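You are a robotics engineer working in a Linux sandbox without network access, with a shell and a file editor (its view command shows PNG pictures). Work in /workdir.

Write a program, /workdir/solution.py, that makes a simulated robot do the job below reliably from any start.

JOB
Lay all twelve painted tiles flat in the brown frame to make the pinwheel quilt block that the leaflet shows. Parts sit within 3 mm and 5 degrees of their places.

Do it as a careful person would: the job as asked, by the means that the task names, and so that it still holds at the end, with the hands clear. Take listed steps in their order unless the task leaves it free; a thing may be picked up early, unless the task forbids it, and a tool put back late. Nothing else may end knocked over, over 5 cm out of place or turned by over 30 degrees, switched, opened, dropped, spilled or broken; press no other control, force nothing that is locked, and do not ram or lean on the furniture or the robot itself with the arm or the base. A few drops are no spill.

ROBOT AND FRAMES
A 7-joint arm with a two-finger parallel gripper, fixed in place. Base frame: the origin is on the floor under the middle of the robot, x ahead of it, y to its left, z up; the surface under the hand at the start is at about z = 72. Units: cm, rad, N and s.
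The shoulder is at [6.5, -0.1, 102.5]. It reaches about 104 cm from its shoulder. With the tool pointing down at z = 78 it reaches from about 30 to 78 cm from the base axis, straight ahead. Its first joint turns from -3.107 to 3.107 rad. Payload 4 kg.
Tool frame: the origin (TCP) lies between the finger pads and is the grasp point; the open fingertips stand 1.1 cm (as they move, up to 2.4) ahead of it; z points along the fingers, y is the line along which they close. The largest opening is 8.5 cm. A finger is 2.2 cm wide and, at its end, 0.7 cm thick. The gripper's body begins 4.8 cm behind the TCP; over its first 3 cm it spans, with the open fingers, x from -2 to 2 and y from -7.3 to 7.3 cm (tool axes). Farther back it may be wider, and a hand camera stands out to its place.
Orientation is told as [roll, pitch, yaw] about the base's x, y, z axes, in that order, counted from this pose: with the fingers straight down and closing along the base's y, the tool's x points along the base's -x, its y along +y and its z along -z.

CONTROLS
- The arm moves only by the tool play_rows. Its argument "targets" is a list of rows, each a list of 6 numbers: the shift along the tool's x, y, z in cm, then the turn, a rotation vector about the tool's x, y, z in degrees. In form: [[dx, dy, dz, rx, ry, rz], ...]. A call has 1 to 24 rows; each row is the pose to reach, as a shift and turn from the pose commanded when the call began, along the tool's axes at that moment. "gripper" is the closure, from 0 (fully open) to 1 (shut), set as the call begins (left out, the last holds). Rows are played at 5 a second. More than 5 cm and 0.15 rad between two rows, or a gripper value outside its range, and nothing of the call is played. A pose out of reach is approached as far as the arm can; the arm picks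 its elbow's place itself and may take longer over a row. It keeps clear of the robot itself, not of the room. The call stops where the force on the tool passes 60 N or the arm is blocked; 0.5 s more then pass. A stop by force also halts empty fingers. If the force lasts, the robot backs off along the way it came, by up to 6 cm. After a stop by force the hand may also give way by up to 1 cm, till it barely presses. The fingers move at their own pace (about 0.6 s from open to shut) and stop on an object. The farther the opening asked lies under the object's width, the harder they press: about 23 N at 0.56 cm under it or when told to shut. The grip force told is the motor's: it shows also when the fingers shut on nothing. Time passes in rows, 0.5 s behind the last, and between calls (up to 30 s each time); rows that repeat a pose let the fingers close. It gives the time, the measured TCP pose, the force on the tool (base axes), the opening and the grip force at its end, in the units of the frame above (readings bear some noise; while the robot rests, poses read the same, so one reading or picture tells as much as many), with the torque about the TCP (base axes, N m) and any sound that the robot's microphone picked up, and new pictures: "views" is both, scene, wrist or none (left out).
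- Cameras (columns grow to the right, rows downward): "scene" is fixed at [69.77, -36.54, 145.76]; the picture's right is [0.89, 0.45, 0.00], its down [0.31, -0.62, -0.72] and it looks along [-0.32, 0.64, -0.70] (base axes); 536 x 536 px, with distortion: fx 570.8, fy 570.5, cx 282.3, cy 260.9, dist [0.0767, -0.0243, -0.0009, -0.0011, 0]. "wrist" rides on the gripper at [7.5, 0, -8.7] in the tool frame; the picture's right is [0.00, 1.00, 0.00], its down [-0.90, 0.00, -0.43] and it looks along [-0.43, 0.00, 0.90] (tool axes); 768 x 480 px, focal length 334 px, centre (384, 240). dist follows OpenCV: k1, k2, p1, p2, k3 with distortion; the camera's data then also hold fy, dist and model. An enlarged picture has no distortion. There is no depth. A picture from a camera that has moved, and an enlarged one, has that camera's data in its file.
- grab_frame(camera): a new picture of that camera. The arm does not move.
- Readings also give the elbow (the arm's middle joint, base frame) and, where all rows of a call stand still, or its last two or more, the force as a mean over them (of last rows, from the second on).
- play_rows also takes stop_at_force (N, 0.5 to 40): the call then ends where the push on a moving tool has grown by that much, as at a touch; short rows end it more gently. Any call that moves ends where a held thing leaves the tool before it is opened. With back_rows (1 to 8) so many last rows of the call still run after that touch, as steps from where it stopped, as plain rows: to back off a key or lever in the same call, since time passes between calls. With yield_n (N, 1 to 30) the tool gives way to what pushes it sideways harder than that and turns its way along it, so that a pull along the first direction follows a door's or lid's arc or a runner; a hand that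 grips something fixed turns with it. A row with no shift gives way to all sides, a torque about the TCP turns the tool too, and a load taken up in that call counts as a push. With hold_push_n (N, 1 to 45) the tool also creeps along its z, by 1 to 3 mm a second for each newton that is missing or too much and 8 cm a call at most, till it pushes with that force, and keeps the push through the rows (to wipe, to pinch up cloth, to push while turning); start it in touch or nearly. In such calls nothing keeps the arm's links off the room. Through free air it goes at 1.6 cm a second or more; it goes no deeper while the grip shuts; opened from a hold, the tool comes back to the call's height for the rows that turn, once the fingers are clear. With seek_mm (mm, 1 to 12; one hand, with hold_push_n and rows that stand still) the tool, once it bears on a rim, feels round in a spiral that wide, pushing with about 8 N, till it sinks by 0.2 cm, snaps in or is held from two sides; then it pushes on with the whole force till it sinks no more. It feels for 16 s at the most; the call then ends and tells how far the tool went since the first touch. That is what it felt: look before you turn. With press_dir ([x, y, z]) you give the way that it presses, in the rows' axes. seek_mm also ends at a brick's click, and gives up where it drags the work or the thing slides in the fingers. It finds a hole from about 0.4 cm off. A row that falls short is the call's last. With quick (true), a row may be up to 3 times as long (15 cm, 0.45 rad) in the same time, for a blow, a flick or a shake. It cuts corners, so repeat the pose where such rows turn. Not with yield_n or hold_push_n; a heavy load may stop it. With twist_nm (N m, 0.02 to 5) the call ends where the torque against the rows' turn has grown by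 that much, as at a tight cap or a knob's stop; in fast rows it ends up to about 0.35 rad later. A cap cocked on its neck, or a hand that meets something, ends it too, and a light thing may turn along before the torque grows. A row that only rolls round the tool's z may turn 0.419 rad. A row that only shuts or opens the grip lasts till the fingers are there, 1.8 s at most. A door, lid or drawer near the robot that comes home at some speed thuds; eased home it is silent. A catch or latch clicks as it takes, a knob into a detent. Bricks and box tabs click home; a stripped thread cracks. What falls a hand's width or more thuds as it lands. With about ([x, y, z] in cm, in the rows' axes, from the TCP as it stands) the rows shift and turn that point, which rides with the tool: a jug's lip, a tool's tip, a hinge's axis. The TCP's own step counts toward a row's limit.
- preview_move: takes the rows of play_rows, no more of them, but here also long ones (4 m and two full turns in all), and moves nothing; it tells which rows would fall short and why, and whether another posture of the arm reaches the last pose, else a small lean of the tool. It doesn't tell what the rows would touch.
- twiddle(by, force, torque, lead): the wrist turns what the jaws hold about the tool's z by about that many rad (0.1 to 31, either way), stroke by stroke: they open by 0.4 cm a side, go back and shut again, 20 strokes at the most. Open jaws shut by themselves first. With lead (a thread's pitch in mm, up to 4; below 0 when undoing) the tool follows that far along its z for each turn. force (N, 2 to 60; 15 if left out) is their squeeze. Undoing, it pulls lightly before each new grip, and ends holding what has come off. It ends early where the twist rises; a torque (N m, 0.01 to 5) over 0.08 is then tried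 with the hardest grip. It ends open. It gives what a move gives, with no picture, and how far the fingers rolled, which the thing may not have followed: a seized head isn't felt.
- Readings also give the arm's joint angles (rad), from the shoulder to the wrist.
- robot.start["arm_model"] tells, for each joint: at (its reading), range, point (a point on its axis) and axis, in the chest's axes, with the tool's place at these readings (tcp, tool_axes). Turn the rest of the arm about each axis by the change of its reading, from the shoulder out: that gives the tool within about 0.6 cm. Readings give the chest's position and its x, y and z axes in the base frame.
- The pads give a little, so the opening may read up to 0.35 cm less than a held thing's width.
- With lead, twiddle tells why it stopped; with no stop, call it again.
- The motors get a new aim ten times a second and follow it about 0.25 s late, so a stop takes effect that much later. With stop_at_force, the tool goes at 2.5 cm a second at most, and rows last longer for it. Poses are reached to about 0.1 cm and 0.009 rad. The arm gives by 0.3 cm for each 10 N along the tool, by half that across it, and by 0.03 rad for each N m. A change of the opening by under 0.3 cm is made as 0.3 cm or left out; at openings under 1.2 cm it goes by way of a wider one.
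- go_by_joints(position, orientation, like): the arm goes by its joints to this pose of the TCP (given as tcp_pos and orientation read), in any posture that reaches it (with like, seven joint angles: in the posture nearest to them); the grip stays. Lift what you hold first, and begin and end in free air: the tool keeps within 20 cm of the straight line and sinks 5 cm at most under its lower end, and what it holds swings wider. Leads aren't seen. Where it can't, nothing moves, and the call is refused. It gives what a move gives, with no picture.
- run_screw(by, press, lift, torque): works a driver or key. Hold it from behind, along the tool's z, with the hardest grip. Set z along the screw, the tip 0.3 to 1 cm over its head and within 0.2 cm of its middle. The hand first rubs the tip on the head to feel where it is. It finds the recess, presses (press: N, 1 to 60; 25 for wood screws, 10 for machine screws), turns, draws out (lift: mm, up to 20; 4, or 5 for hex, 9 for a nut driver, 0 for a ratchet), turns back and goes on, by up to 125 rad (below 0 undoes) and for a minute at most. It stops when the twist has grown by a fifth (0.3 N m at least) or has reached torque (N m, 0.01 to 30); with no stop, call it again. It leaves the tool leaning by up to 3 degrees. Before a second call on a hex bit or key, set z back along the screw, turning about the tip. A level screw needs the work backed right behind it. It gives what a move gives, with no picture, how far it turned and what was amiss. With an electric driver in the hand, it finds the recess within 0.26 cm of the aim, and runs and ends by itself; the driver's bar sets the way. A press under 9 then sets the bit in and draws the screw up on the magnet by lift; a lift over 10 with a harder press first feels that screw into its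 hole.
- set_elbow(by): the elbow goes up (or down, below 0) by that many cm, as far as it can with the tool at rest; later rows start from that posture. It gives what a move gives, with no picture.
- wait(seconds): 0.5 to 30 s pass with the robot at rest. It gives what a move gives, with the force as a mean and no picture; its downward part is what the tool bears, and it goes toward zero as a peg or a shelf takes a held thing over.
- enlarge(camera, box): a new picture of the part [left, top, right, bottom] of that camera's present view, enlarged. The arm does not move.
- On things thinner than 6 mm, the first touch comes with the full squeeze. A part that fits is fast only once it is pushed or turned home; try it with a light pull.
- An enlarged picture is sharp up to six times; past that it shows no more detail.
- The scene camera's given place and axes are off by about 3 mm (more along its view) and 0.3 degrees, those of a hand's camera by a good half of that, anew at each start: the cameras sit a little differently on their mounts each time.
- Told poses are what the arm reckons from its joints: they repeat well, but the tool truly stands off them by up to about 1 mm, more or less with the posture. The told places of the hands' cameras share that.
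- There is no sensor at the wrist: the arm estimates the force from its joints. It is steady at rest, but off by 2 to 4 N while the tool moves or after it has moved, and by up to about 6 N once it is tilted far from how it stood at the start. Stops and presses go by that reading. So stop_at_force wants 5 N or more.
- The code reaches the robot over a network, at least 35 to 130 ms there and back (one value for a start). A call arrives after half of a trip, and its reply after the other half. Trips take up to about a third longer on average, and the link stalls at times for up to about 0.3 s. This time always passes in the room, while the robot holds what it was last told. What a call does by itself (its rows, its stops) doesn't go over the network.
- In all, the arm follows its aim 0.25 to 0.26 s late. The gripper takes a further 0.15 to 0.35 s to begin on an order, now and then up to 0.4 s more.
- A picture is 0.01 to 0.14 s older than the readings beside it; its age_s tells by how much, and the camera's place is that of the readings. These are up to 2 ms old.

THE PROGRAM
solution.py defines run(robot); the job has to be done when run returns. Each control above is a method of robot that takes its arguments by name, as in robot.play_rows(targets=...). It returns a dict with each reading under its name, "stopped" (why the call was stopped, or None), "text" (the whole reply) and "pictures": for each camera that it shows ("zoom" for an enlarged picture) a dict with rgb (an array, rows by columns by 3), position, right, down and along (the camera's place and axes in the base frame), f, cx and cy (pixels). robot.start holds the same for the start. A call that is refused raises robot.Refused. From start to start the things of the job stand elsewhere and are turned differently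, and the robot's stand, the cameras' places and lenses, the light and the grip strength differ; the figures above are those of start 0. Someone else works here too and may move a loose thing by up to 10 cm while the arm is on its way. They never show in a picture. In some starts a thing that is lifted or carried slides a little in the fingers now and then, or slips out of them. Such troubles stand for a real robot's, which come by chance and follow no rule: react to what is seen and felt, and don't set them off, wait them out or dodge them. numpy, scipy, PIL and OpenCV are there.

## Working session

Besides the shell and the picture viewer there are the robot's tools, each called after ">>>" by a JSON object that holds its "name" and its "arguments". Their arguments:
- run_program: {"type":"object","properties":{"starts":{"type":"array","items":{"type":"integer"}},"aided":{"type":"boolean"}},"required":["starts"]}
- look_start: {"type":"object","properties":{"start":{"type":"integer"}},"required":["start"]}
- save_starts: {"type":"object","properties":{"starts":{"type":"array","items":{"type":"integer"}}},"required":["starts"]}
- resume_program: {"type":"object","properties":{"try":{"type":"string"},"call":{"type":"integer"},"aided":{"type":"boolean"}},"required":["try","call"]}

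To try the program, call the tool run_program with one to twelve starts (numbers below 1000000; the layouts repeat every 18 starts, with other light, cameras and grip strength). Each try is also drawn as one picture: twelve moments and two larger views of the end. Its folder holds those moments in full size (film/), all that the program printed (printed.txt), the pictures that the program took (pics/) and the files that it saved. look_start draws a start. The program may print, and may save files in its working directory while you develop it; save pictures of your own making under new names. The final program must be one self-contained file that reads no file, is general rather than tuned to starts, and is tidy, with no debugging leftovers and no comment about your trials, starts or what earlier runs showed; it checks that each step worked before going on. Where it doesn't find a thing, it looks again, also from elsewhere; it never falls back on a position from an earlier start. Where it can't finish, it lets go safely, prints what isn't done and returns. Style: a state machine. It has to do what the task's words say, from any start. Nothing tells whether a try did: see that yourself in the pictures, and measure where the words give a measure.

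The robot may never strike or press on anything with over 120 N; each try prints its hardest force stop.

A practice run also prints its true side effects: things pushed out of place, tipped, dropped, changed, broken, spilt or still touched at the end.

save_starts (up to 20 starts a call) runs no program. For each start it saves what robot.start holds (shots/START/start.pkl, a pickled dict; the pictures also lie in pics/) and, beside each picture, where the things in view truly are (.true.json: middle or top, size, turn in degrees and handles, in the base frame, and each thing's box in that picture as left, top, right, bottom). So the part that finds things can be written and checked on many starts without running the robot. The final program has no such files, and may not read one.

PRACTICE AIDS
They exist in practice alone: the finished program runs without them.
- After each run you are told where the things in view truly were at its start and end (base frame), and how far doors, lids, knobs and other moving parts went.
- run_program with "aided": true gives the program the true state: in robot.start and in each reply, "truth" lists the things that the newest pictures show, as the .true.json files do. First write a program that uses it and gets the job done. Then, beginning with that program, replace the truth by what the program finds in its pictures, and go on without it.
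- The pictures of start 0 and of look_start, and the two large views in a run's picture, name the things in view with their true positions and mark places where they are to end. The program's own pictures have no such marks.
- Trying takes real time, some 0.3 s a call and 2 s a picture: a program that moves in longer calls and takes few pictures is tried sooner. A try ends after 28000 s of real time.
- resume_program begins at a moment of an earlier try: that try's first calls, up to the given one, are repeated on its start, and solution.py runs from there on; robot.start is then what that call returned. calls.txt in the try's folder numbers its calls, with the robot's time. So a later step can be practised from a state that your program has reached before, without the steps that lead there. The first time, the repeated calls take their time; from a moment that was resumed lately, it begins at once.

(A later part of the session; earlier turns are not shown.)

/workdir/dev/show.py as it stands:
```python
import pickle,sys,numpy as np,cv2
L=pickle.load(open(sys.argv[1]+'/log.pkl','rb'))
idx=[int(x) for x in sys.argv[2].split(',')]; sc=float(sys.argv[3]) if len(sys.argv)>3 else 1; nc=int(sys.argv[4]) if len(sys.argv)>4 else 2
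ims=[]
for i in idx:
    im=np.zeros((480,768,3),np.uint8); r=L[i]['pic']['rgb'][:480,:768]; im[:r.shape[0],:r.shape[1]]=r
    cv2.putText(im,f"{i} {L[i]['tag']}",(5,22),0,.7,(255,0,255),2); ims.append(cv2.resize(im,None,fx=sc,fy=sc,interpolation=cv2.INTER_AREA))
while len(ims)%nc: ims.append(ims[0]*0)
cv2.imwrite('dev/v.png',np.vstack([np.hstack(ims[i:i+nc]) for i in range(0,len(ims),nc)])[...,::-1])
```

View /workdir/dev/v.png

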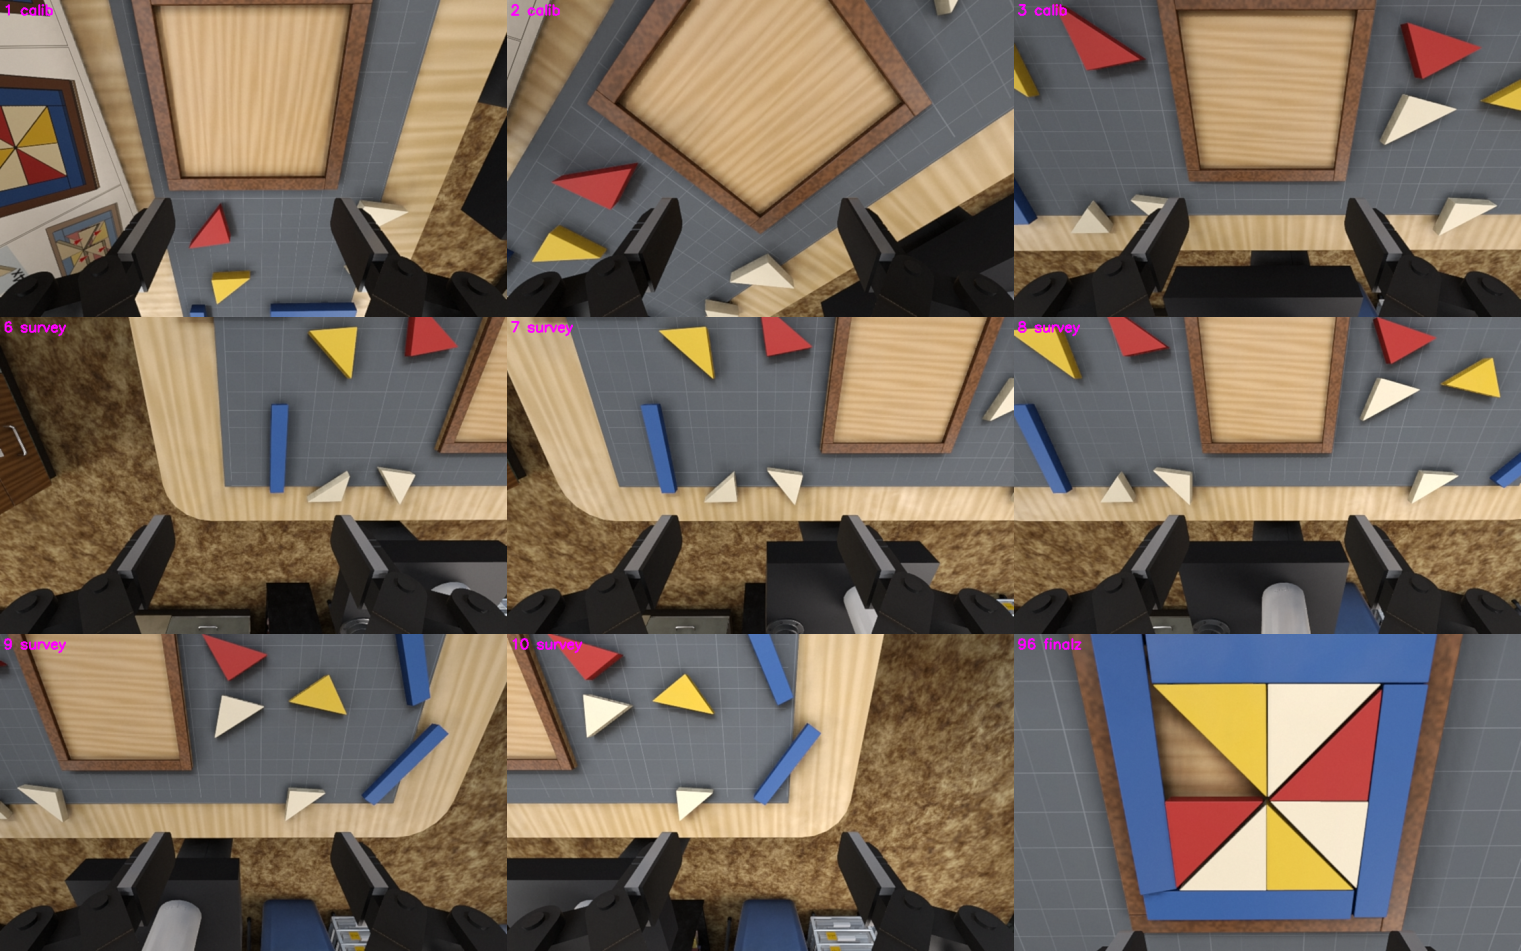

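```bash
cd /workdir; python3 dev/show.py runs/005_start15 11,12,13,14,23,39,40,41,43,74,75,92 0.66 3
```

```text
(no output)
```

View /workdir/dev/v.png

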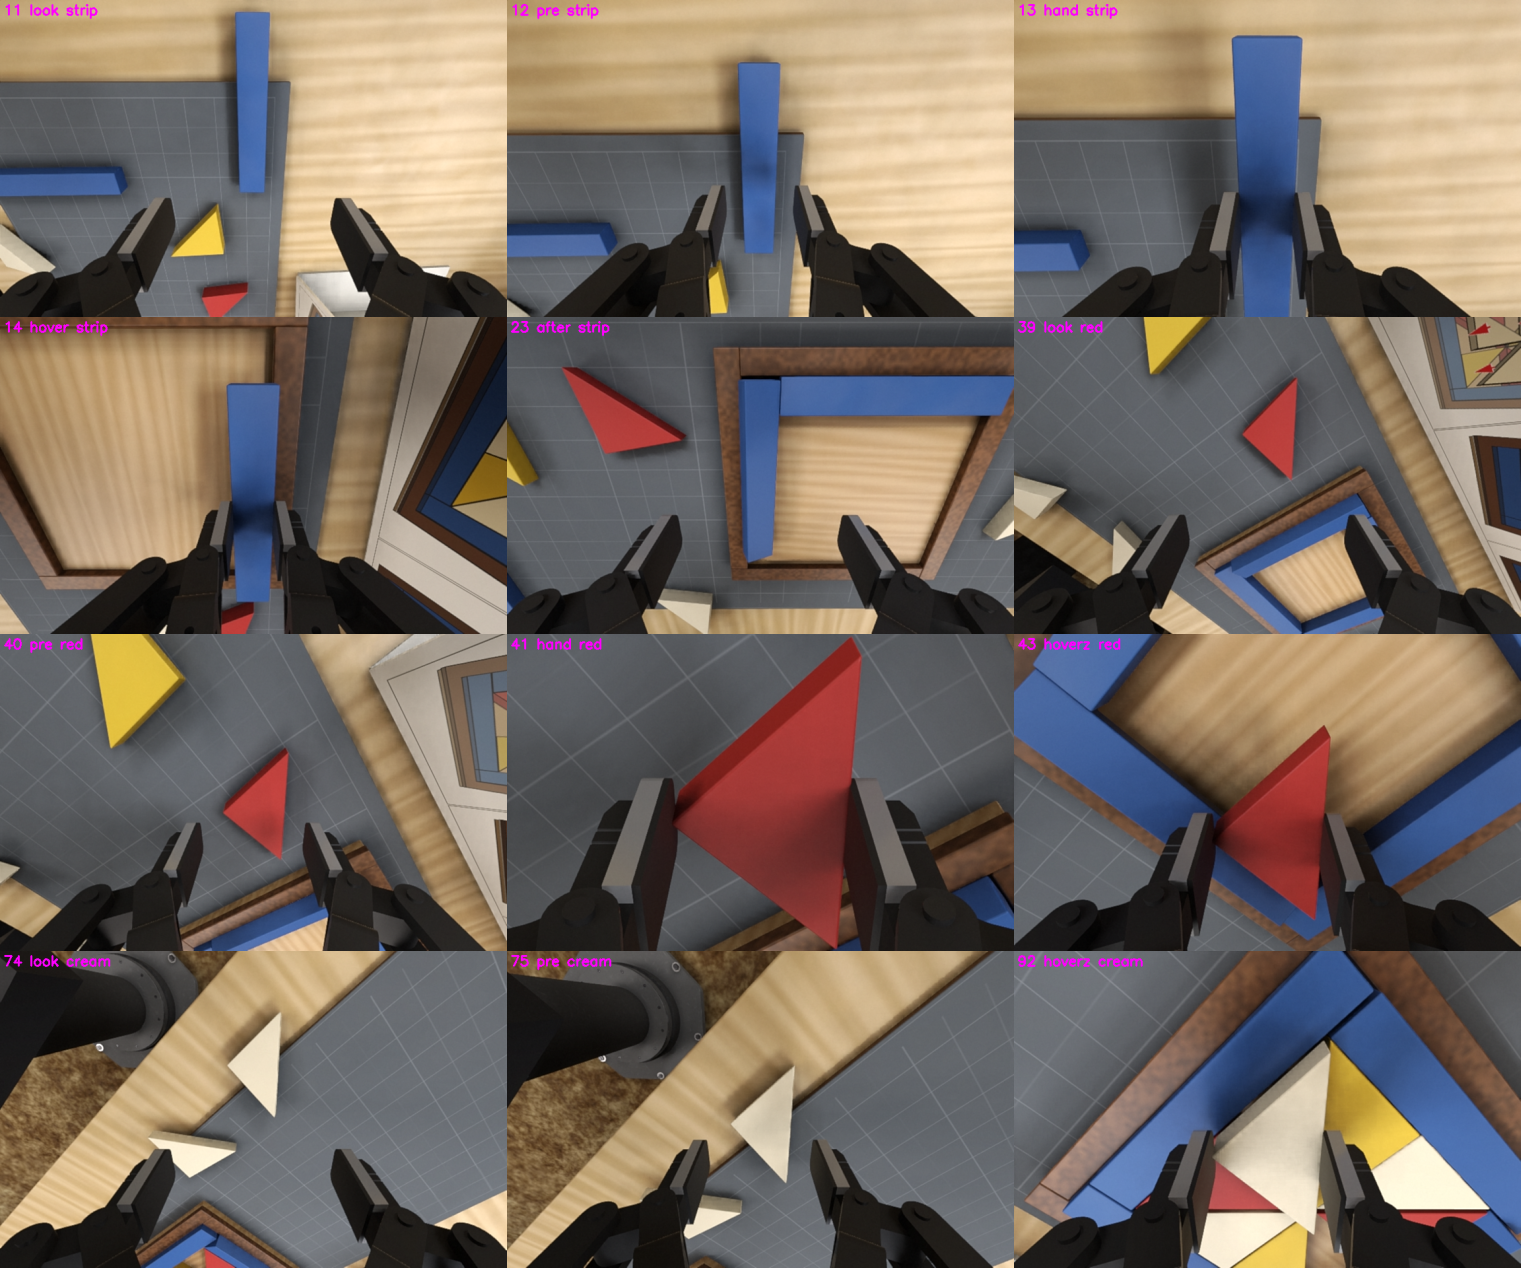

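>>> {"name": "save_starts", "arguments": {"starts": [18,19,20,21,22,23,24,25,26,27,28,29,30,31,32,33,34,35]}}

```text
shots/18: start.pkl, pics/000_scene.true.json, pics/000_wrist.true.json
shots/19: start.pkl, pics/000_scene.true.json, pics/000_wrist.true.json
shots/20: start.pkl, pics/000_scene.true.json, pics/000_wrist.true.json
shots/21: start.pkl, pics/000_scene.true.json, pics/000_wrist.true.json
shots/22: start.pkl, pics/000_scene.true.json, pics/000_wrist.true.json
shots/23: start.pkl, pics/000_scene.true.json, pics/000_wrist.true.json
shots/24: start.pkl, pics/000_scene.true.json, pics/000_wrist.true.json
shots/25: start.pkl, pics/000_scene.true.json, pics/000_wrist.true.json
shots/26: start.pkl, pics/000_scene.true.json, pics/000_wrist.true.json
shots/27: start.pkl, pics/000_scene.true.json, pics/000_wrist.true.json
shots/28: start.pkl, pics/000_scene.true.json, pics/000_wrist.true.json
shots/29: start.pkl, pics/000_scene.true.json, pics/000_wrist.true.json
shots/30: start.pkl, pics/000_scene.true.json, pics/000_wrist.true.json
shots/31: start.pkl, pics/000_scene.true.json, pics/000_wrist.true.json
shots/32: start.pkl, pics/000_scene.true.json, pics/000_wrist.true.json
shots/33: start.pkl, pics/000_scene.true.json, pics/000_wrist.true.json
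shots/34: start.pkl, pics/000_scene.true.json, pics/000_wrist.true.json
shots/35: start.pkl, pics/000_scene.true.json, pics/000_wrist.true.json
```

```bash
cd /workdir; cat > dev/col.py <<'E'
import pickle,json,numpy as np,cv2
import os
def proj(p,X):
    d=np.atleast_2d(X)-p['position']; z=d@p['along']; x=d@p['right']/z; y=d@p['down']/z
    if 'dist' in p:
        k1,k2,p1,p2,k3=p['dist']; r=x*x+y*y; g=1+k1*r+k2*r*r+k3*r**3
        x,y=x*g+2*p1*x*y+p2*(r+2*x*x),y*g+p1*(r+2*y*y)+2*p2*x*y
    return np.stack([p['cx']+p['f']*x,p['cy']+p.get('fy',p['f'])*y],-1)
U=lambda a:np.array([np.cos(a),np.sin(a),0])
for cam in ('wrist','scene'):
  res={}
  for s in range(36):
    if not os.path.exists(f'shots/{s}'): continue
    d=pickle.load(open(f'shots/{s}/start.pkl','rb')); p=d['pictures'][cam]; im=cv2.GaussianBlur(p['rgb'].astype(float),(0,0),1)
    T=json.load(open(f'shots/{s}/pics/000_{cam}.true.json'))['things']
    def samp(X):
        uv=proj(p,X).astype(int); ok=(uv[:,0]>3)&(uv[:,0]<im.shape[1]-3)&(uv[:,1]>3)&(uv[:,1]<(280 if cam=='wrist' else 530))
        return im[uv[ok,1],uv[ok,0]]
    b=[t for t in T if 'board' in t['name']]
    if not b: continue
    b=b[0]; y=np.radians(b['yaw']); c=np.array(b['centre'])+[0,0,.3]
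    g=samp(np.array([c+U(y)*i+U(y+np.pi/2)*j for i in np.arange(-42,42,2.) for j in np.arange(-13,13,2.) if abs(i)>12]))
    if len(g)<20: continue
    g=np.median(g,0); res.setdefault('grey',[]).append([np.log(g[0]/g[1]),np.log(g[2]/g[1]),np.log(g[1])])
    def add(n,v):
        for q in v:
            if q.max()<40: continue
            q=(q+4)/(g+4); res.setdefault(n,[]).append([np.log(q[0]/q[1]),np.log(q[2]/q[1]),np.log(q[1])])
    add('table',samp(np.array([c+U(y)*i+U(y+np.pi/2)*j-[0,0,.6] for i in (-49,49) for j in np.arange(-13,13,2.)])))
    for t in T:
        y=np.radians(t['yaw']); c=np.array(t['centre'])+[0,0,.7]
        if 'tri' in t['name']: add(t['name'].split()[0],samp(c+U(y+np.radians(225))*1.5))
        if 'strip' in t['name']: add('blue',samp(c))
        if 'frame' in t['name']:
            add('brown',samp(np.array([c+U(y+k*np.pi/2)*9.3+U(y+k*np.pi/2+np.pi/2)*j for k in range(4) for j in (-5,0,5)])))
            add('floor',samp(np.array([c+[i,j,-.6] for i in (-4,0,4) for j in (-4,0,4)])))
  print(cam)
  for n,v in res.items():
    v=np.array(v); print(f'{n:7s}',len(v),*[np.percentile(v[:,i],[0,5,50,95,100]).round(2) for i in range(3)])
E
python3 dev/col.py
```

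```text
wrist
grey    28 [-0.15 -0.13 -0.07 -0.01  0.03] [-0.01  0.01  0.06  0.13  0.14] [4.17 4.35 4.56 4.83 5.05]
table   150 [-0.02  0.06  0.17  0.19  0.21] [-0.34 -0.32 -0.28 -0.18  0.11] [-0.03  0.42  0.54  0.62  0.64]
border  33 [-0.58 -0.5  -0.3   0.08  0.17] [-0.24 -0.06  0.35  0.56  0.57] [-0.89 -0.72 -0.    0.3   0.44]
blue    34 [-0.45 -0.43 -0.31 -0.26 -0.25] [0.3  0.32 0.35 0.43 0.43] [-0.15 -0.06  0.02  0.09  0.13]
red     28 [0.69 0.77 0.9  1.07 1.09] [-0.1  -0.09 -0.06 -0.04 -0.04] [-0.52 -0.44 -0.29 -0.16 -0.13]
cream   55 [0.07 0.08 0.09 0.11 0.12] [-0.2  -0.17 -0.16 -0.13 -0.11] [0.65 0.68 0.75 0.8  0.84]
yellow  26 [0.06 0.16 0.19 0.21 0.22] [-1.05 -1.04 -0.87 -0.74 -0.71] [0.48 0.55 0.61 0.67 0.7 ]
brown   228 [0.17 0.22 0.35 0.4  0.43] [-0.44 -0.4  -0.29 -0.15 -0.11] [-0.31 -0.26 -0.13  0.12  0.2 ]
floor   182 [0.06 0.17 0.2  0.22 0.24] [-0.39 -0.36 -0.29 -0.24 -0.23] [0.42 0.45 0.51 0.58 0.63]
scene
grey    28 [-0.11 -0.11 -0.06 -0.03 -0.  ] [0.02 0.02 0.07 0.12 0.13] [4.34 4.4  4.59 4.72 4.75]
table   715 [-0.43 -0.01  0.16  0.18  0.26] [-0.45 -0.32 -0.26  0.06  0.46] [-0.86  0.08  0.53  0.63  0.75]
border  112 [-0.59 -0.41 -0.25  0.1   0.16] [-0.24 -0.12  0.3   0.53  0.55] [-1.24 -0.79 -0.02  0.46  0.57]
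blue    112 [-0.5  -0.41 -0.28 -0.09  0.1 ] [-0.09  0.18  0.34  0.44  0.51] [-0.79 -0.46  0.05  0.16  0.44]
red     56 [0.75 0.77 0.89 1.13 1.17] [-0.11 -0.1  -0.07 -0.05 -0.04] [-0.73 -0.55 -0.29 -0.16 -0.14]
cream   112 [0.07 0.08 0.09 0.11 0.11] [-0.18 -0.18 -0.16 -0.13 -0.12] [0.39 0.67 0.74 0.8  0.88]
yellow  54 [0.17 0.17 0.19 0.21 0.22] [-1.13 -1.05 -0.82 -0.71 -0.67] [0.31 0.54 0.61 0.67 0.73]
brown   336 [0.05 0.19 0.32 0.41 0.45] [-0.62 -0.43 -0.28 -0.13 -0.02] [-0.86 -0.59 -0.12  0.07  0.4 ]
floor   252 [0.18 0.19 0.2  0.22 0.24] [-0.4  -0.36 -0.3  -0.26 -0.24] [0.43 0.45 0.5  0.57 0.64]
```

```bash
cd /workdir; mkdir -p src; cat > src/a_geometry.py <<'E'
"""Lay twelve painted tiles into the frame as the pinwheel quilt block of the leaflet.

Lengths are in cm and angles in rad. Tiles, frame and board are prisms of known shape whose
poses are fitted to the edges in the hand camera's pictures. The state machine is class Job.
"""
import cv2
import numpy as np
from scipy.optimize import linprog
from scipy.spatial.transform import Rotation

# ---------------------------------------------------------------- the things and the design

THICK = 1.4
PATCH, BORDER, SEAM = 6.0, 2.4, 0.06
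FRAME_OUTER, FRAME_INNER = 20.08, 17.06
FRAME_HEIGHT, RIM_HEIGHT = 1.5, 0.7
BOARD_SIZE = (88.0, 29.5, 0.6)
TABLE_Z = 72.0
UP = np.array([0.0, 0.0, 1.0])
TOOL_DOWN = np.diag([-1.0, 1.0, -1.0])


def rectangle(length, width):
    return np.array([[-1, -1], [1, -1], [1, 1], [-1, 1]]) * [length / 2, width / 2]


# A tile's origin is the middle of its top face's grip line, and its y axis runs along that line.
TRIANGLE_HEIGHT = PATCH / np.sqrt(2) - SEAM / 2 * (1 + np.sqrt(2))
TRIANGLE = np.array([[-1, -0.5], [1, -0.5], [0, 0.5]]) * TRIANGLE_HEIGHT
STRIP = rectangle(2 * PATCH + BORDER - SEAM, BORDER - SEAM)
OUTLINES = {"blue": STRIP, "red": TRIANGLE, "yellow": TRIANGLE, "cream": TRIANGLE}


def wrap(angle, period=2 * np.pi):
    return (angle + period / 2) % period - period / 2


def heading(angle):
    return np.array([np.cos(angle), np.sin(angle), 0.0])


def turn(vector):
    return cv2.Rodrigues(np.asarray(vector, float))[0]


def turn_vector(matrix):
    return Rotation.from_matrix(matrix).as_rotvec()


def norm(vector):
    return float(np.linalg.norm(vector))


def ramp(value, low, high):
    return np.clip((value - low) / (high - low), 0.0, 1.0)


class Pose:
    """A place p and axes R. a @ b chains two poses, and a(points) carries points out of a."""

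    def __init__(self, p=(0, 0, 0), R=None):
        self.p = np.array(p, float)
        self.R = np.eye(3) if R is None else np.array(R, float)

    @staticmethod
    def level(p, yaw):
        return Pose(p, turn(UP * yaw))

    def __matmul__(self, other):
        return Pose(self(other.p), self.R @ other.R)

    def __call__(self, points):
        return np.asarray(points, float) @ self.R.T + self.p

    def inverse(self):
        return Pose(-self.R.T @ self.p, self.R.T)

    def moved(self, shift, spin=(0, 0, 0)):
        return Pose(self.p + shift, turn(spin) @ self.R)

    def step_to(self, other):
        return np.r_[other.p - self.p, turn_vector(other.R @ self.R.T)]

    def towards(self, other, share):
        step = self.step_to(other) * share
        return self.moved(step[:3], step[3:])

    @property
    def yaw(self):
        return float(np.arctan2(self.R[1, 0] - self.R[0, 1], self.R[0, 0] + self.R[1, 1]))

    @property
    def tilt(self):
        return float(np.arccos(np.clip(self.R[2, 2], -1, 1)))


def outward_normals(outline):
    sides = np.roll(outline, -1, 0) - outline
    return np.c_[sides[:, 1], -sides[:, 0]] / np.linalg.norm(sides, axis=1)[:, None]


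class Prism:
    """A convex outline, counter-clockwise, that reaches from its pose down by its depth."""

    def __init__(self, colour, outline, depth, pose):
        self.colour, self.outline, self.depth, self.pose = colour, outline, depth, pose
        self.normals = outward_normals(outline)
        self.offsets = (self.normals * outline).sum(1)

    def corners(self):
        top = np.c_[self.outline, np.zeros(len(self.outline))]
        return self.pose(np.vstack([top, top - UP * self.depth]))

    def rims(self):
        """The top face's edges as (start, end, height of the wall under it)."""
        return [(a, b, self.depth) for a, b in zip(self.outline, np.roll(self.outline, -1, 0))]

    def parts(self):
        return [self]

    def heights_over_faces(self, points, margin=0.0):
        local = self.pose.inverse()(np.atleast_2d(points))
        sides = local[:, :2] @ self.normals.T - self.offsets
        return np.c_[sides, local[:, 2], -self.depth - local[:, 2]] - margin

    def distance(self, points):
        """A lower bound of the points' distance from the prism; negative inside it."""
        return self.heights_over_faces(points).max(1)

    def hides(self, eye, points, margin=0.0):
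        start, end = self.heights_over_faces(eye, margin), self.heights_over_faces(points, margin)
        rate = end - start
        rate[np.abs(rate) < 1e-9] = 1e-9
        crossing = -start / rate
        enter = np.where(rate < 0, crossing, 0.0).max(1)
        leave = np.where(rate > 0, crossing, 1.0).min(1)
        return enter < np.minimum(leave, 1.0)


class Tile(Prism):
    def __init__(self, colour, pose):
        super().__init__(colour, OUTLINES[colour], THICK, pose)

    @property
    def middle(self):
        return self.pose([*self.outline.mean(0), 0.0])


class Frame(Prism):
    """The frame. Its origin is level with the rim, and its y axis points to the leaflet."""

    def __init__(self, pose):
        super().__init__("brown", rectangle(FRAME_OUTER, FRAME_OUTER), FRAME_HEIGHT, pose)

    def rims(self):
        inner = rectangle(FRAME_INNER, FRAME_INNER)
        return super().rims() + [(b, a, RIM_HEIGHT) for a, b in zip(inner, np.roll(inner, -1, 0))]

    def parts(self):
        rail = rectangle(FRAME_OUTER, (FRAME_OUTER - FRAME_INNER) / 2) + [0, (FRAME_OUTER + FRAME_INNER) / 4]
        rails = [Prism("brown", rail, FRAME_HEIGHT, self.pose @ Pose.level((0, 0, 0), k * np.pi / 2))
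                 for k in range(4)]
        floor = Prism("wood", self.outline, FRAME_HEIGHT - RIM_HEIGHT, self.pose.moved(-UP * RIM_HEIGHT))
        return rails + [floor]


def fingertip_lead(opening):
    """How far the fingertips stand ahead of the TCP; they swing on a link."""
    return float(np.sqrt(5.75 ** 2 - (opening / 2 - 0.55) ** 2) - 3.32)


def hand_blocks(opening):
    """Corner points, in tool axes, of convex blocks that enclose the fingers and the palm."""
    half, tip = opening / 2, fingertip_lead(opening)

    def slab(x, inner, outer, z):
        return [[sx * x, y, z] for sx in (-1, 1) for y in (inner, outer)]

    finger = [slab(1.1, half, half + 0.75, tip) + slab(1.1, half, half + 0.75, tip - 3.8),
              slab(0.8, half + 0.3, half + 1.3, tip - 0.2) + slab(0.8, half + 0.3, half + 1.9, tip - 4.0),
              slab(2.0, half + 0.2, half + 2.0, tip - 3.6) + slab(2.0, 0.7, 7.3, -6.5)]
    palm = slab(3.0, -3.5, 3.5, -5.4) + slab(3.0, -3.5, 3.5, -7.0)
    return [np.array(block) * [1, side, 1] for block in finger for side in (-1, 1)] + [np.array(palm)]

E
cat > src/b_vision.py <<'E'

# ---------------------------------------------------------------- seeing

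USUAL_GREY = np.log([96.0, 103.0, 109.0])


def colour_share(colour, shades):
    """How surely log colours, taken relative to the board's grey, are of the named paint."""
    light = shades[..., 1]
    red, blue = shades[..., 0] - light, shades[..., 2] - light
    warmth = red - blue / 2
    if colour == "blue":
        return ramp(blue - red, 0.25, 0.45) * ramp(light, -1.6, -1.3)
    if colour == "red":
        return ramp(red + blue, 0.3, 0.5)
    if colour == "yellow":
        return ramp(-blue - 1.5 * red, 0.15, 0.35) * ramp(light, -0.5, -0.2)
    if colour == "cream":
        return ramp(warmth, 0.29, 0.22) * ramp(warmth, 0.02, 0.07) * ramp(light, 0.2, 0.45)
    if colour == "brown":
        return ramp(warmth, 0.12, 0.24) * ramp(light, 0.4, 0.22) * ramp(red + blue, 0.5, 0.3)
    if colour == "wood":
        return ramp(warmth, 0.15, 0.25) * ramp(light, 0.1, 0.3)
    return ramp(np.hypot(red, blue), 0.15, 0.08) * ramp(light, -0.9, -0.6) * ramp(light, 0.55, 0.4)


def sample(image, uv, outside=0):
    flat = np.asarray(uv, np.float32).reshape(-1, uv.shape[-2], 2)
    values = cv2.remap(image, flat, None, cv2.INTER_LINEAR, borderValue=outside)
    return values.reshape(uv.shape[:-1] + image.shape[2:])


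class View:
    """A picture with its camera. mount is the true camera's pose in the told camera's axes."""

    def __init__(self, picture, grey=USUAL_GREY, mount=Pose()):
        rgb = np.ascontiguousarray(picture["rgb"])
        self.f = float(picture["f"])
        self.centre = np.array([picture["cx"], picture["cy"]]) - 0.5
        if picture.get("dist") is not None:
            ideal = np.array([[self.f, 0, self.centre[0]], [0, self.f, self.centre[1]], [0, 0, 1]])
            real = ideal.copy()
            real[1, 1] = picture.get("fy", self.f)
            rgb = cv2.undistort(rgb, real, np.asarray(picture["dist"], float), None, ideal)
        axes = np.column_stack([picture["right"], picture["down"], picture["along"]])
        self.told = Pose(picture["position"], Rotation.from_matrix(axes).as_matrix())
        self.camera = self.told @ mount
        self.smooth = cv2.GaussianBlur(rgb.astype(np.float32), (0, 0), 0.7) + 4
        self.grey = grey
        self.clear = np.zeros(rgb.shape[:2], np.float32)
        self.clear[2:-2, 2:-2] = 1

    def project(self, points):
        local = self.camera.inverse()(points)
        return self.centre + self.f * local[..., :2] / np.maximum(local[..., 2:], 0.5)

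    def blank_hand(self, tool, opening):
        for block in hand_blocks(opening):
            hull = cv2.convexHull(np.round(self.project(tool(block))).astype(np.int32))
            cv2.fillConvexPoly(self.clear, hull, 0)

    def shades(self, uv):
        """Log colours relative to the grey at these pixels, and whether the pixels are in plain sight."""
        return np.log(np.maximum(sample(self.smooth, uv), 4)) - self.grey, sample(self.clear, uv) > 0.99

    def learn_grey(self, points):
        """Take the board's grey from these points, most of which lie on it."""
        shades, seen = self.shades(self.project(points))
        red, blue = shades[:, 0] - shades[:, 1], shades[:, 2] - shades[:, 1]
        greyish = seen & (np.abs(red) < 0.16) & (np.abs(blue) < 0.16) & (np.abs(shades[:, 1]) < 0.7)
        greyish &= red - blue < 0.17
        if greyish.sum() >= 40:
            self.grey = self.grey + np.median(shades[greyish], axis=0)


class Plan:
    """A view redrawn as seen from straight above, over a level rectangle around a pose."""

    def __init__(self, view, pose, half_length, half_width, cell):
        xs, ys = np.arange(-half_length, half_length, cell), np.arange(-half_width, half_width, cell)
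        self.pose, self.cell = pose, cell
        self.points = pose(np.stack([*np.meshgrid(xs, ys), np.zeros((len(ys), len(xs)))], -1))
        self.shades, self.seen = view.shades(view.project(self.points))

    def share(self, colour):
        return (colour_share(colour, self.shades) * self.seen).astype(np.float32)

    def stencil(self, points, radius):
        """The convex hull of points, given as offsets in base axes, drawn around a kernel's middle."""
        kernel = np.zeros((2 * radius + 1,) * 2, np.uint8)
        cells = (np.asarray(points) @ self.pose.R)[:, :2] / self.cell + radius
        cv2.fillConvexPoly(kernel, cv2.convexHull(np.round(cells * 16).astype(np.int32)), 1, shift=4)
        return kernel.astype(np.float32)


def mean_under(kernel, share, seen, least_seen):
    """The mean share under a kernel at every place; it fades where too little is in sight."""
    total = cv2.filter2D(share, -1, kernel, borderType=cv2.BORDER_CONSTANT)
    area = cv2.filter2D(seen, -1, kernel, borderType=cv2.BORDER_CONSTANT)
    return total / np.maximum(area, least_seen * kernel.sum())


def spot_frame(view, rim_z):
    """The best match for a brown square with wood inside and grey around: (score, pose)."""
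    plan = Plan(view, Pose((30, 0, rim_z)), 62, 90, 0.4)
    seen = plan.seen.astype(np.float32)
    brown, wood, grey = plan.share("brown"), plan.share("wood"), plan.share("grey")
    best = (0.0, None)
    for yaw in np.radians(np.arange(0, 90, 3)):
        hole, rim, gap, surround = [
            plan.stencil(Pose.level((0, 0, 0), yaw)(np.c_[rectangle(side, side), np.zeros(4)]), 46)
            for side in (FRAME_INNER - 0.4, FRAME_OUTER - 0.4, FRAME_OUTER + 1, FRAME_OUTER + 5)]
        score = (mean_under(rim - hole, brown, seen, 0.8) * mean_under(hole, wood, seen, 0.8)
                 * np.minimum(mean_under(surround - gap, grey, seen, 0.7), 0.7) / 0.7)
        at = np.unravel_index(score.argmax(), score.shape)
        if score[at] > best[0]:
            best = (float(score[at]), Pose.level(plan.points[at], yaw))
    return best


def spot_tiles(view, plan, colour, known=()):
    """Tiles of a colour, taken as lying flat, that match the plan: a list of (score, tile)."""
    share = plan.share(colour)
    for tile in known:
        patch = share > 0
        share[patch] *= ~tile.hides(view.camera.p, plan.points[patch], 0.15)
    solid = cv2.morphologyEx((share > 0.5).astype(np.uint8), cv2.MORPH_OPEN, np.ones((3, 3), np.uint8))
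    outline = np.c_[OUTLINES[colour], np.zeros(len(OUTLINES[colour]))]
    radius, rim = int(10 / plan.cell) if colour == "blue" else int(7.5 / plan.cell), round(0.7 / plan.cell)
    found = []
    for left, top, width, height, area in cv2.connectedComponentsWithStats(solid)[2][1:]:
        if not 5 < area * plan.cell ** 2 < 260:
            continue
        window = np.s_[max(top - 3 * rim, 0):top + height + 3 * rim, max(left - 3 * rim, 0):left + width + 3 * rim]
        part, seen, points = share[window].copy(), plan.seen[window].astype(np.float32), plan.points[window]
        ray = plan.points[top + height // 2, left + width // 2] - view.camera.p
        foot = ray * THICK / (ray[2] - THICK)
        stencils = []
        for yaw in np.radians(np.arange(0, 180, 3) if colour == "blue" else np.arange(0, 360, 6)):
            face = Pose.level((0, 0, 0), yaw)(outline)
            body = plan.stencil(np.vstack([face, face - foot]), radius)
            around = cv2.dilate(body, np.ones((2 * rim + 1,) * 2, np.uint8)) - body
            face = plan.stencil(face, radius)
            stencils.append((yaw, face if colour == "cream" else body, around))
        while part.sum() * plan.cell ** 2 > 5:
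            scores = np.array([mean_under(body, part, seen, 0.75) - mean_under(around, part, seen, 0.5)
                               for _, body, around in stencils])
            index, *at = np.unravel_index(scores.argmax(), scores.shape)
            if scores.max() < 0.5:
                break
            tile = Tile(colour, Pose.level(points[tuple(at)], stencils[index][0]))
            found.append((float(scores.max()), tile))
            part *= ~tile.hides(view.camera.p, points.reshape(-1, 3), 0.3).reshape(part.shape)
    return found


def edge_samples(view, body, others, spacing):
    """Points on the body's visible edges, with the edges' directions and which are top edges."""
    points, directions, on_top, wall_widths = [], [], [], []
    eye = body.pose.inverse()(view.camera.p)
    for a, b, wall in body.rims():
        length = norm(b - a)
        count = max(3, int(length / spacing))
        along = np.r_[b - a, 0] / length
        top = np.r_[a, 0] + np.linspace(0.35, length - 0.35, count)[:, None] * along
        facing = (eye[:2] - a) @ [along[1], -along[0]] > 0
        for drop in (0.0, wall) if facing else (0.0,):
            points.append(top - UP * drop)
            directions.append(np.tile(along, (count, 1)))
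            on_top.append(np.full(count, drop == 0))
            wall_widths.append(np.full(count, wall * facing))
    points, directions = body.pose(np.vstack(points)), np.vstack(directions) @ body.pose.R.T
    on_top, wall_widths = np.concatenate(on_top), np.concatenate(wall_widths)
    keep = np.ones(len(points), bool)
    for other in others:
        if other is not body and norm(other.pose.p - body.pose.p) < 24:
            for part in other.parts():
                raised = part.pose.p[2] > points[:, 2] + 0.3
                keep &= ~part.hides(view.camera.p, points + UP * 0.2 * ~raised[:, None], 0.12)
    return points[keep], directions[keep], on_top[keep], wall_widths[keep]


def measure_edges(view, body, others, reach):
    """Find the body's edges in the view within about reach of where they should be.

    Returns the edge points, for each the vector whose product with a shift of the point is its
    shift across the edge, the shift that the picture asks for, and a weight from 0 to 1.
    """
    scale = view.f / max(norm(body.pose.p - view.camera.p), 5.0)
    points, directions, on_top, walls = edge_samples(view, body, others, max(0.45, 7 / scale))
    if not len(points):
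        return points, points, np.zeros(0), np.zeros(0)
    uv = view.project(points)
    tangent = view.project(points + directions * 0.01) - uv
    tangent /= np.linalg.norm(tangent, axis=1)[:, None] + 1e-12
    normal = np.c_[-tangent[:, 1], tangent[:, 0]]
    wall_px = np.abs(((view.project(points - body.pose.R[:, 2] * walls[:, None]) - uv) * normal).sum(1))
    spread = max(reach * scale, 1.2)
    offsets = np.arange(-np.ceil(2 * spread + 4), np.ceil(2 * spread + 4) + 0.1, 0.5)
    grid = (uv[:, None, None] + offsets[None, :, None, None] * normal[:, None, None]
            + np.arange(-3, 4, 1.5)[None, None, :, None] * tangent[:, None, None])
    grid = grid.reshape(len(uv), -1, 2)
    seen = (sample(view.clear, grid) > 0.99).reshape(len(uv), len(offsets), -1).all(2)
    profile = np.maximum(sample(view.smooth, grid), 4).reshape(len(uv), len(offsets), -1, 3).mean(2)
    shades = np.log(profile) - view.grey
    paint = colour_share(body.colour, shades)

    def shifted(values, steps):
        return values[:, np.clip(np.arange(len(offsets)) + steps, 0, len(offsets) - 1)]

    slope = np.linalg.norm(shifted(profile, 1) - shifted(profile, -1), axis=2)
    contrast = np.linalg.norm(shifted(shades, 3) - shifted(shades, -3), axis=2)
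    peak = (slope >= shifted(slope, 1)) & (slope > shifted(slope, -1)) & shifted(seen, 3) & shifted(seen, -4)
    inside, outside = shifted(paint, -4), shifted(paint, 4)
    inner_end = shifted(shades, -8) + shifted(shades, -6) - 2 * shifted(shades, -4)
    plain = np.exp(-(np.linalg.norm(inner_end, axis=2) / 0.45) ** 2)
    strength = contrast ** 2 / (contrast ** 2 + 0.1 ** 2)
    both_painted = (on_top & (wall_px > 3))[:, None] & (body.colour in ("blue", "red", "yellow"))
    suits = np.where(both_painted, 0.3 + 0.7 * outside, 1 - 0.5 * outside) * (0.25 + 0.75 * inside)
    if body.colour == "cream":
        suits = np.where(on_top[:, None], suits, 0.7)
    score = peak * strength * suits * np.where(on_top[:, None], 0.3 + 0.7 * plain, 1.0)
    score *= np.exp(-0.5 * (offsets / spread) ** 2)
    rows, best = np.arange(len(uv)), np.clip(score.argmax(1), 1, len(offsets) - 2)
    before, at, after = (slope[rows, best + k] for k in (-1, 0, 1))
    fine = np.clip(0.5 * (before - after) / np.minimum(before - 2 * at + after, -1e-6), -0.5, 0.5)
    miss = offsets[best] + 0.5 * fine
    weight = np.minimum(score[rows, best] * 2, 1.0)
    usable = seen[:, len(offsets) // 2 - 4] & seen[:, len(offsets) // 2 + 3] & (on_top | (wall_px > 3))
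    local = view.camera.inverse()(points)
    across = np.c_[normal, -(normal * local[:, :2]).sum(1) / local[:, 2]] @ view.camera.R.T
    across *= (view.f / local[:, 2] / scale)[:, None]
    return points[usable], across[usable], miss[usable] / scale, weight[usable]


def solve_step(jacobian, miss, weight, reach, prior_offset, prior_spread):
    """One robust least-squares step, held to a prior that lies prior_offset away."""
    noise, stiffness = max(reach / 2, 0.03), 1 / np.asarray(prior_spread) ** 2
    step = np.zeros(jacobian.shape[1])
    for width in (2.0, 1.0, 0.7):
        rest = (miss - jacobian @ step) / (noise * width)
        rows = jacobian.T * (weight / (1 + rest ** 2) / (2 * noise) ** 2)
        step = np.linalg.solve(rows @ jacobian + np.diag(stiffness), rows @ miss + stiffness * prior_offset)
    return step


def fit(bodies, views, others, spread, reaches):
    """Move the bodies as one until their edges match the views.

    spread tells how far they may shift along, and turn about, the first body's axes.
    Returns the share of their visible edges that match, and the number of points that do.
    """
    lead, first = bodies[0], bodies[0].pose
    axes = np.kron(np.eye(2), first.R)
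    for reach in reaches:
        found = [measure_edges(view, body, others, reach) for view in views for body in bodies]
        points, across, miss, weight = map(np.concatenate, zip(*found))
        if len(points) < 6:
            return 0.0, 0
        jacobian = np.c_[across, np.cross(points - lead.pose.p, across)] @ axes
        step = solve_step(jacobian, miss, weight, reach, lead.pose.step_to(first) @ axes, spread)
        change = lead.pose.moved(*(axes @ step).reshape(2, 3)) @ lead.pose.inverse()
        for body in bodies:
            body.pose = change @ body.pose
    matching = (weight > 0.3) & (np.abs(miss - jacobian @ step) < max(reach, 0.06))
    return float(matching.mean()), int(matching.sum())


def calibrate(frame, views):
    """Fit the hand camera's mount and the frame's place together. Returns (mount, matching share)."""
    mount, first = Pose(), frame.pose
    spread = [0.3, 0.3, 0.3, 0.006, 0.006, 0.006, 3, 3, 0.01, 0.001, 0.001, 0.3]
    for reach in (0.4, 0.3, 0.2, 0.1, 0.06, 0.05, 0.05):
        jacobians, misses, weights = [], [], []
        for view in views:
            points, across, miss, weight = measure_edges(view, frame, [], reach)
            jacobians.append(np.c_[-across @ view.told.R, -np.cross(points - view.camera.p, across) @ view.told.R,
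                                   across, np.cross(points - frame.pose.p, across)])
            misses.append(miss)
            weights.append(weight)
        jacobian, miss, weight = np.vstack(jacobians), np.concatenate(misses), np.concatenate(weights)
        prior = np.r_[mount.step_to(Pose()), frame.pose.step_to(first)]
        step = solve_step(jacobian, miss, weight, reach, prior, spread)
        mount, frame.pose = mount.moved(step[:3], step[3:6]), frame.pose.moved(step[6:9], step[9:])
        for view in views:
            view.camera = view.told @ mount
    return mount, float(((weight > 0.3) & (np.abs(miss) < 0.1)).mean())

E
cat > dev/lib.py <<'E'
import pickle,json,glob,time,sys
for f in sorted(glob.glob('/workdir/src/[a-z]_*.py')): exec(compile(open(f).read(),f,'exec'))
np.set_printoptions(precision=3,suppress=True,linewidth=160)
def truth_tile(t):
    y=np.radians(t['yaw']); c=np.array(t['centre'])+[0,0,.7]
    if 'strip' in t['name']: return Tile('blue',Pose.level(c,y))
    if 'tri' in t['name']: return Tile(t['name'].split()[0],Pose.level(c+heading(y+np.radians(225))*TRIANGLE_HEIGHT/2,y+np.radians(135)))
def draw(view,bodies,others=(),edges=True,sc=1):
    im=np.clip(view.smooth-4,0,255).astype(np.uint8); im=cv2.resize(im,None,fx=sc,fy=sc,interpolation=cv2.INTER_CUBIC)
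    cs,_=cv2.findContours(cv2.resize((view.clear<0.5).astype(np.uint8),None,fx=sc,fy=sc,interpolation=cv2.INTER_NEAREST),cv2.RETR_LIST,cv2.CHAIN_APPROX_SIMPLE); cv2.drawContours(im,cs,-1,(255,0,255),1)
    for b in bodies:
        if edges:
            P,A,m,w=measure_edges(view,b,others,0.05)
            for p,mm,ww in zip((view.project(P)+.5)*sc-.5,m,w): cv2.circle(im,tuple(np.round(p*16).astype(int)),20,(0,255,0) if ww>.3 and abs(mm)<.06 else (255,0,0),-1,cv2.LINE_AA,4)
        else:
            uv=(view.project(b.corners()[:len(b.outline)])+.5)*sc-.5
            cv2.polylines(im,[np.round(uv*16).astype(np.int32)],True,(0,255,0),1,cv2.LINE_AA,4)
    return im
def sheet(ims,nc=2,sc=1,name='dev/v.png'):
    H=max(i.shape[0] for i in ims); W=max(i.shape[1] for i in ims)
    ims=[cv2.copyMakeBorder(i,0,H-i.shape[0],0,W-i.shape[1],0) for i in ims]
    while len(ims)%nc: ims.append(ims[0]*0)
    M=np.vstack([np.hstack(ims[i:i+nc]) for i in range(0,len(ims),nc)])
    cv2.imwrite(name,cv2.resize(M,None,fx=sc,fy=sc,interpolation=cv2.INTER_AREA)[...,::-1])
E
cat > dev/t1.py <<'E'
exec(open('dev/lib.py').read())
L=pickle.load(open('runs/005_start15/log.pkl','rb'))
def mk(l,mount=Pose(),grey=USUAL_GREY):
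    v=View(l['pic'],grey,mount); v.blank_hand(Pose(l['p'],l['R']),l['w']); return v
vs=[mk(l) for l in L if l['tag']=='calib']
t=time.time(); print(spot_frame(vs[2],74.1)[0],spot_frame(vs[2],74.1)[1].p,time.time()-t)
fr=Frame(Pose.level((49.5,3.5,74.1),-np.pi/2))
G=np.array([[49.5+i,3.5+j,72.6] for i in np.arange(-14,12,1.) for j in np.arange(-40,40,1.) if max(abs(i),abs(j))>11])
for v in vs: v.learn_grey(G); print(np.exp(v.grey))
t=time.time(); mount,q=calibrate(fr,vs); print(mount.p,turn_vector(mount.R),q,fr.pose.p,np.degrees(fr.pose.yaw),time.time()-t)
for v in vs:
    f=Frame(fr.pose); q=fit([f],[v],[],[.3,.3,.3,.001,.001,.02],[.1,.06,.05]); print(q,fr.pose.step_to(f.pose))
pickle.dump((mount.p,mount.R,vs[0].grey,fr.pose.p,fr.pose.R),open('dev/cal15.pkl','wb'))
sheet([draw(vs[1],[fr]),draw(vs[2],[fr]),draw(mk(L[14],mount),[fr]),draw(mk(L[92],mount),[fr])])
E
python3 dev/t1.py
```

```text
0.8651850819587708 [49.2  3.6 74.1] 1.9044241905212402
[106.682 110.411 115.285]
[ 96.912 100.082 104.433]
[ 96.214  99.247 103.793]
[ 96.35   98.926 102.86 ]
[114.468 117.833 122.456]
[-0.05  -0.317  0.244] [ 0.     0.007 -0.005] 0.9988283538371412 [49.548  3.46  74.1  ] -89.6163158807705 0.2725999355316162
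(0.9721448467966574, 349) [ 0.006  0.02  -0.012 -0.     0.    -0.001]
(0.9613259668508287, 348) [-0.006 -0.009  0.026  0.     0.    -0.001]
(0.9385113268608414, 290) [-0.002 -0.005 -0.032  0.     0.    -0.001]
(0.9530386740331491, 345) [ 0.006 -0.011  0.017  0.    -0.    -0.   ]
(0.9440993788819876, 304) [-0.008  0.012 -0.005  0.    -0.     0.001]
```

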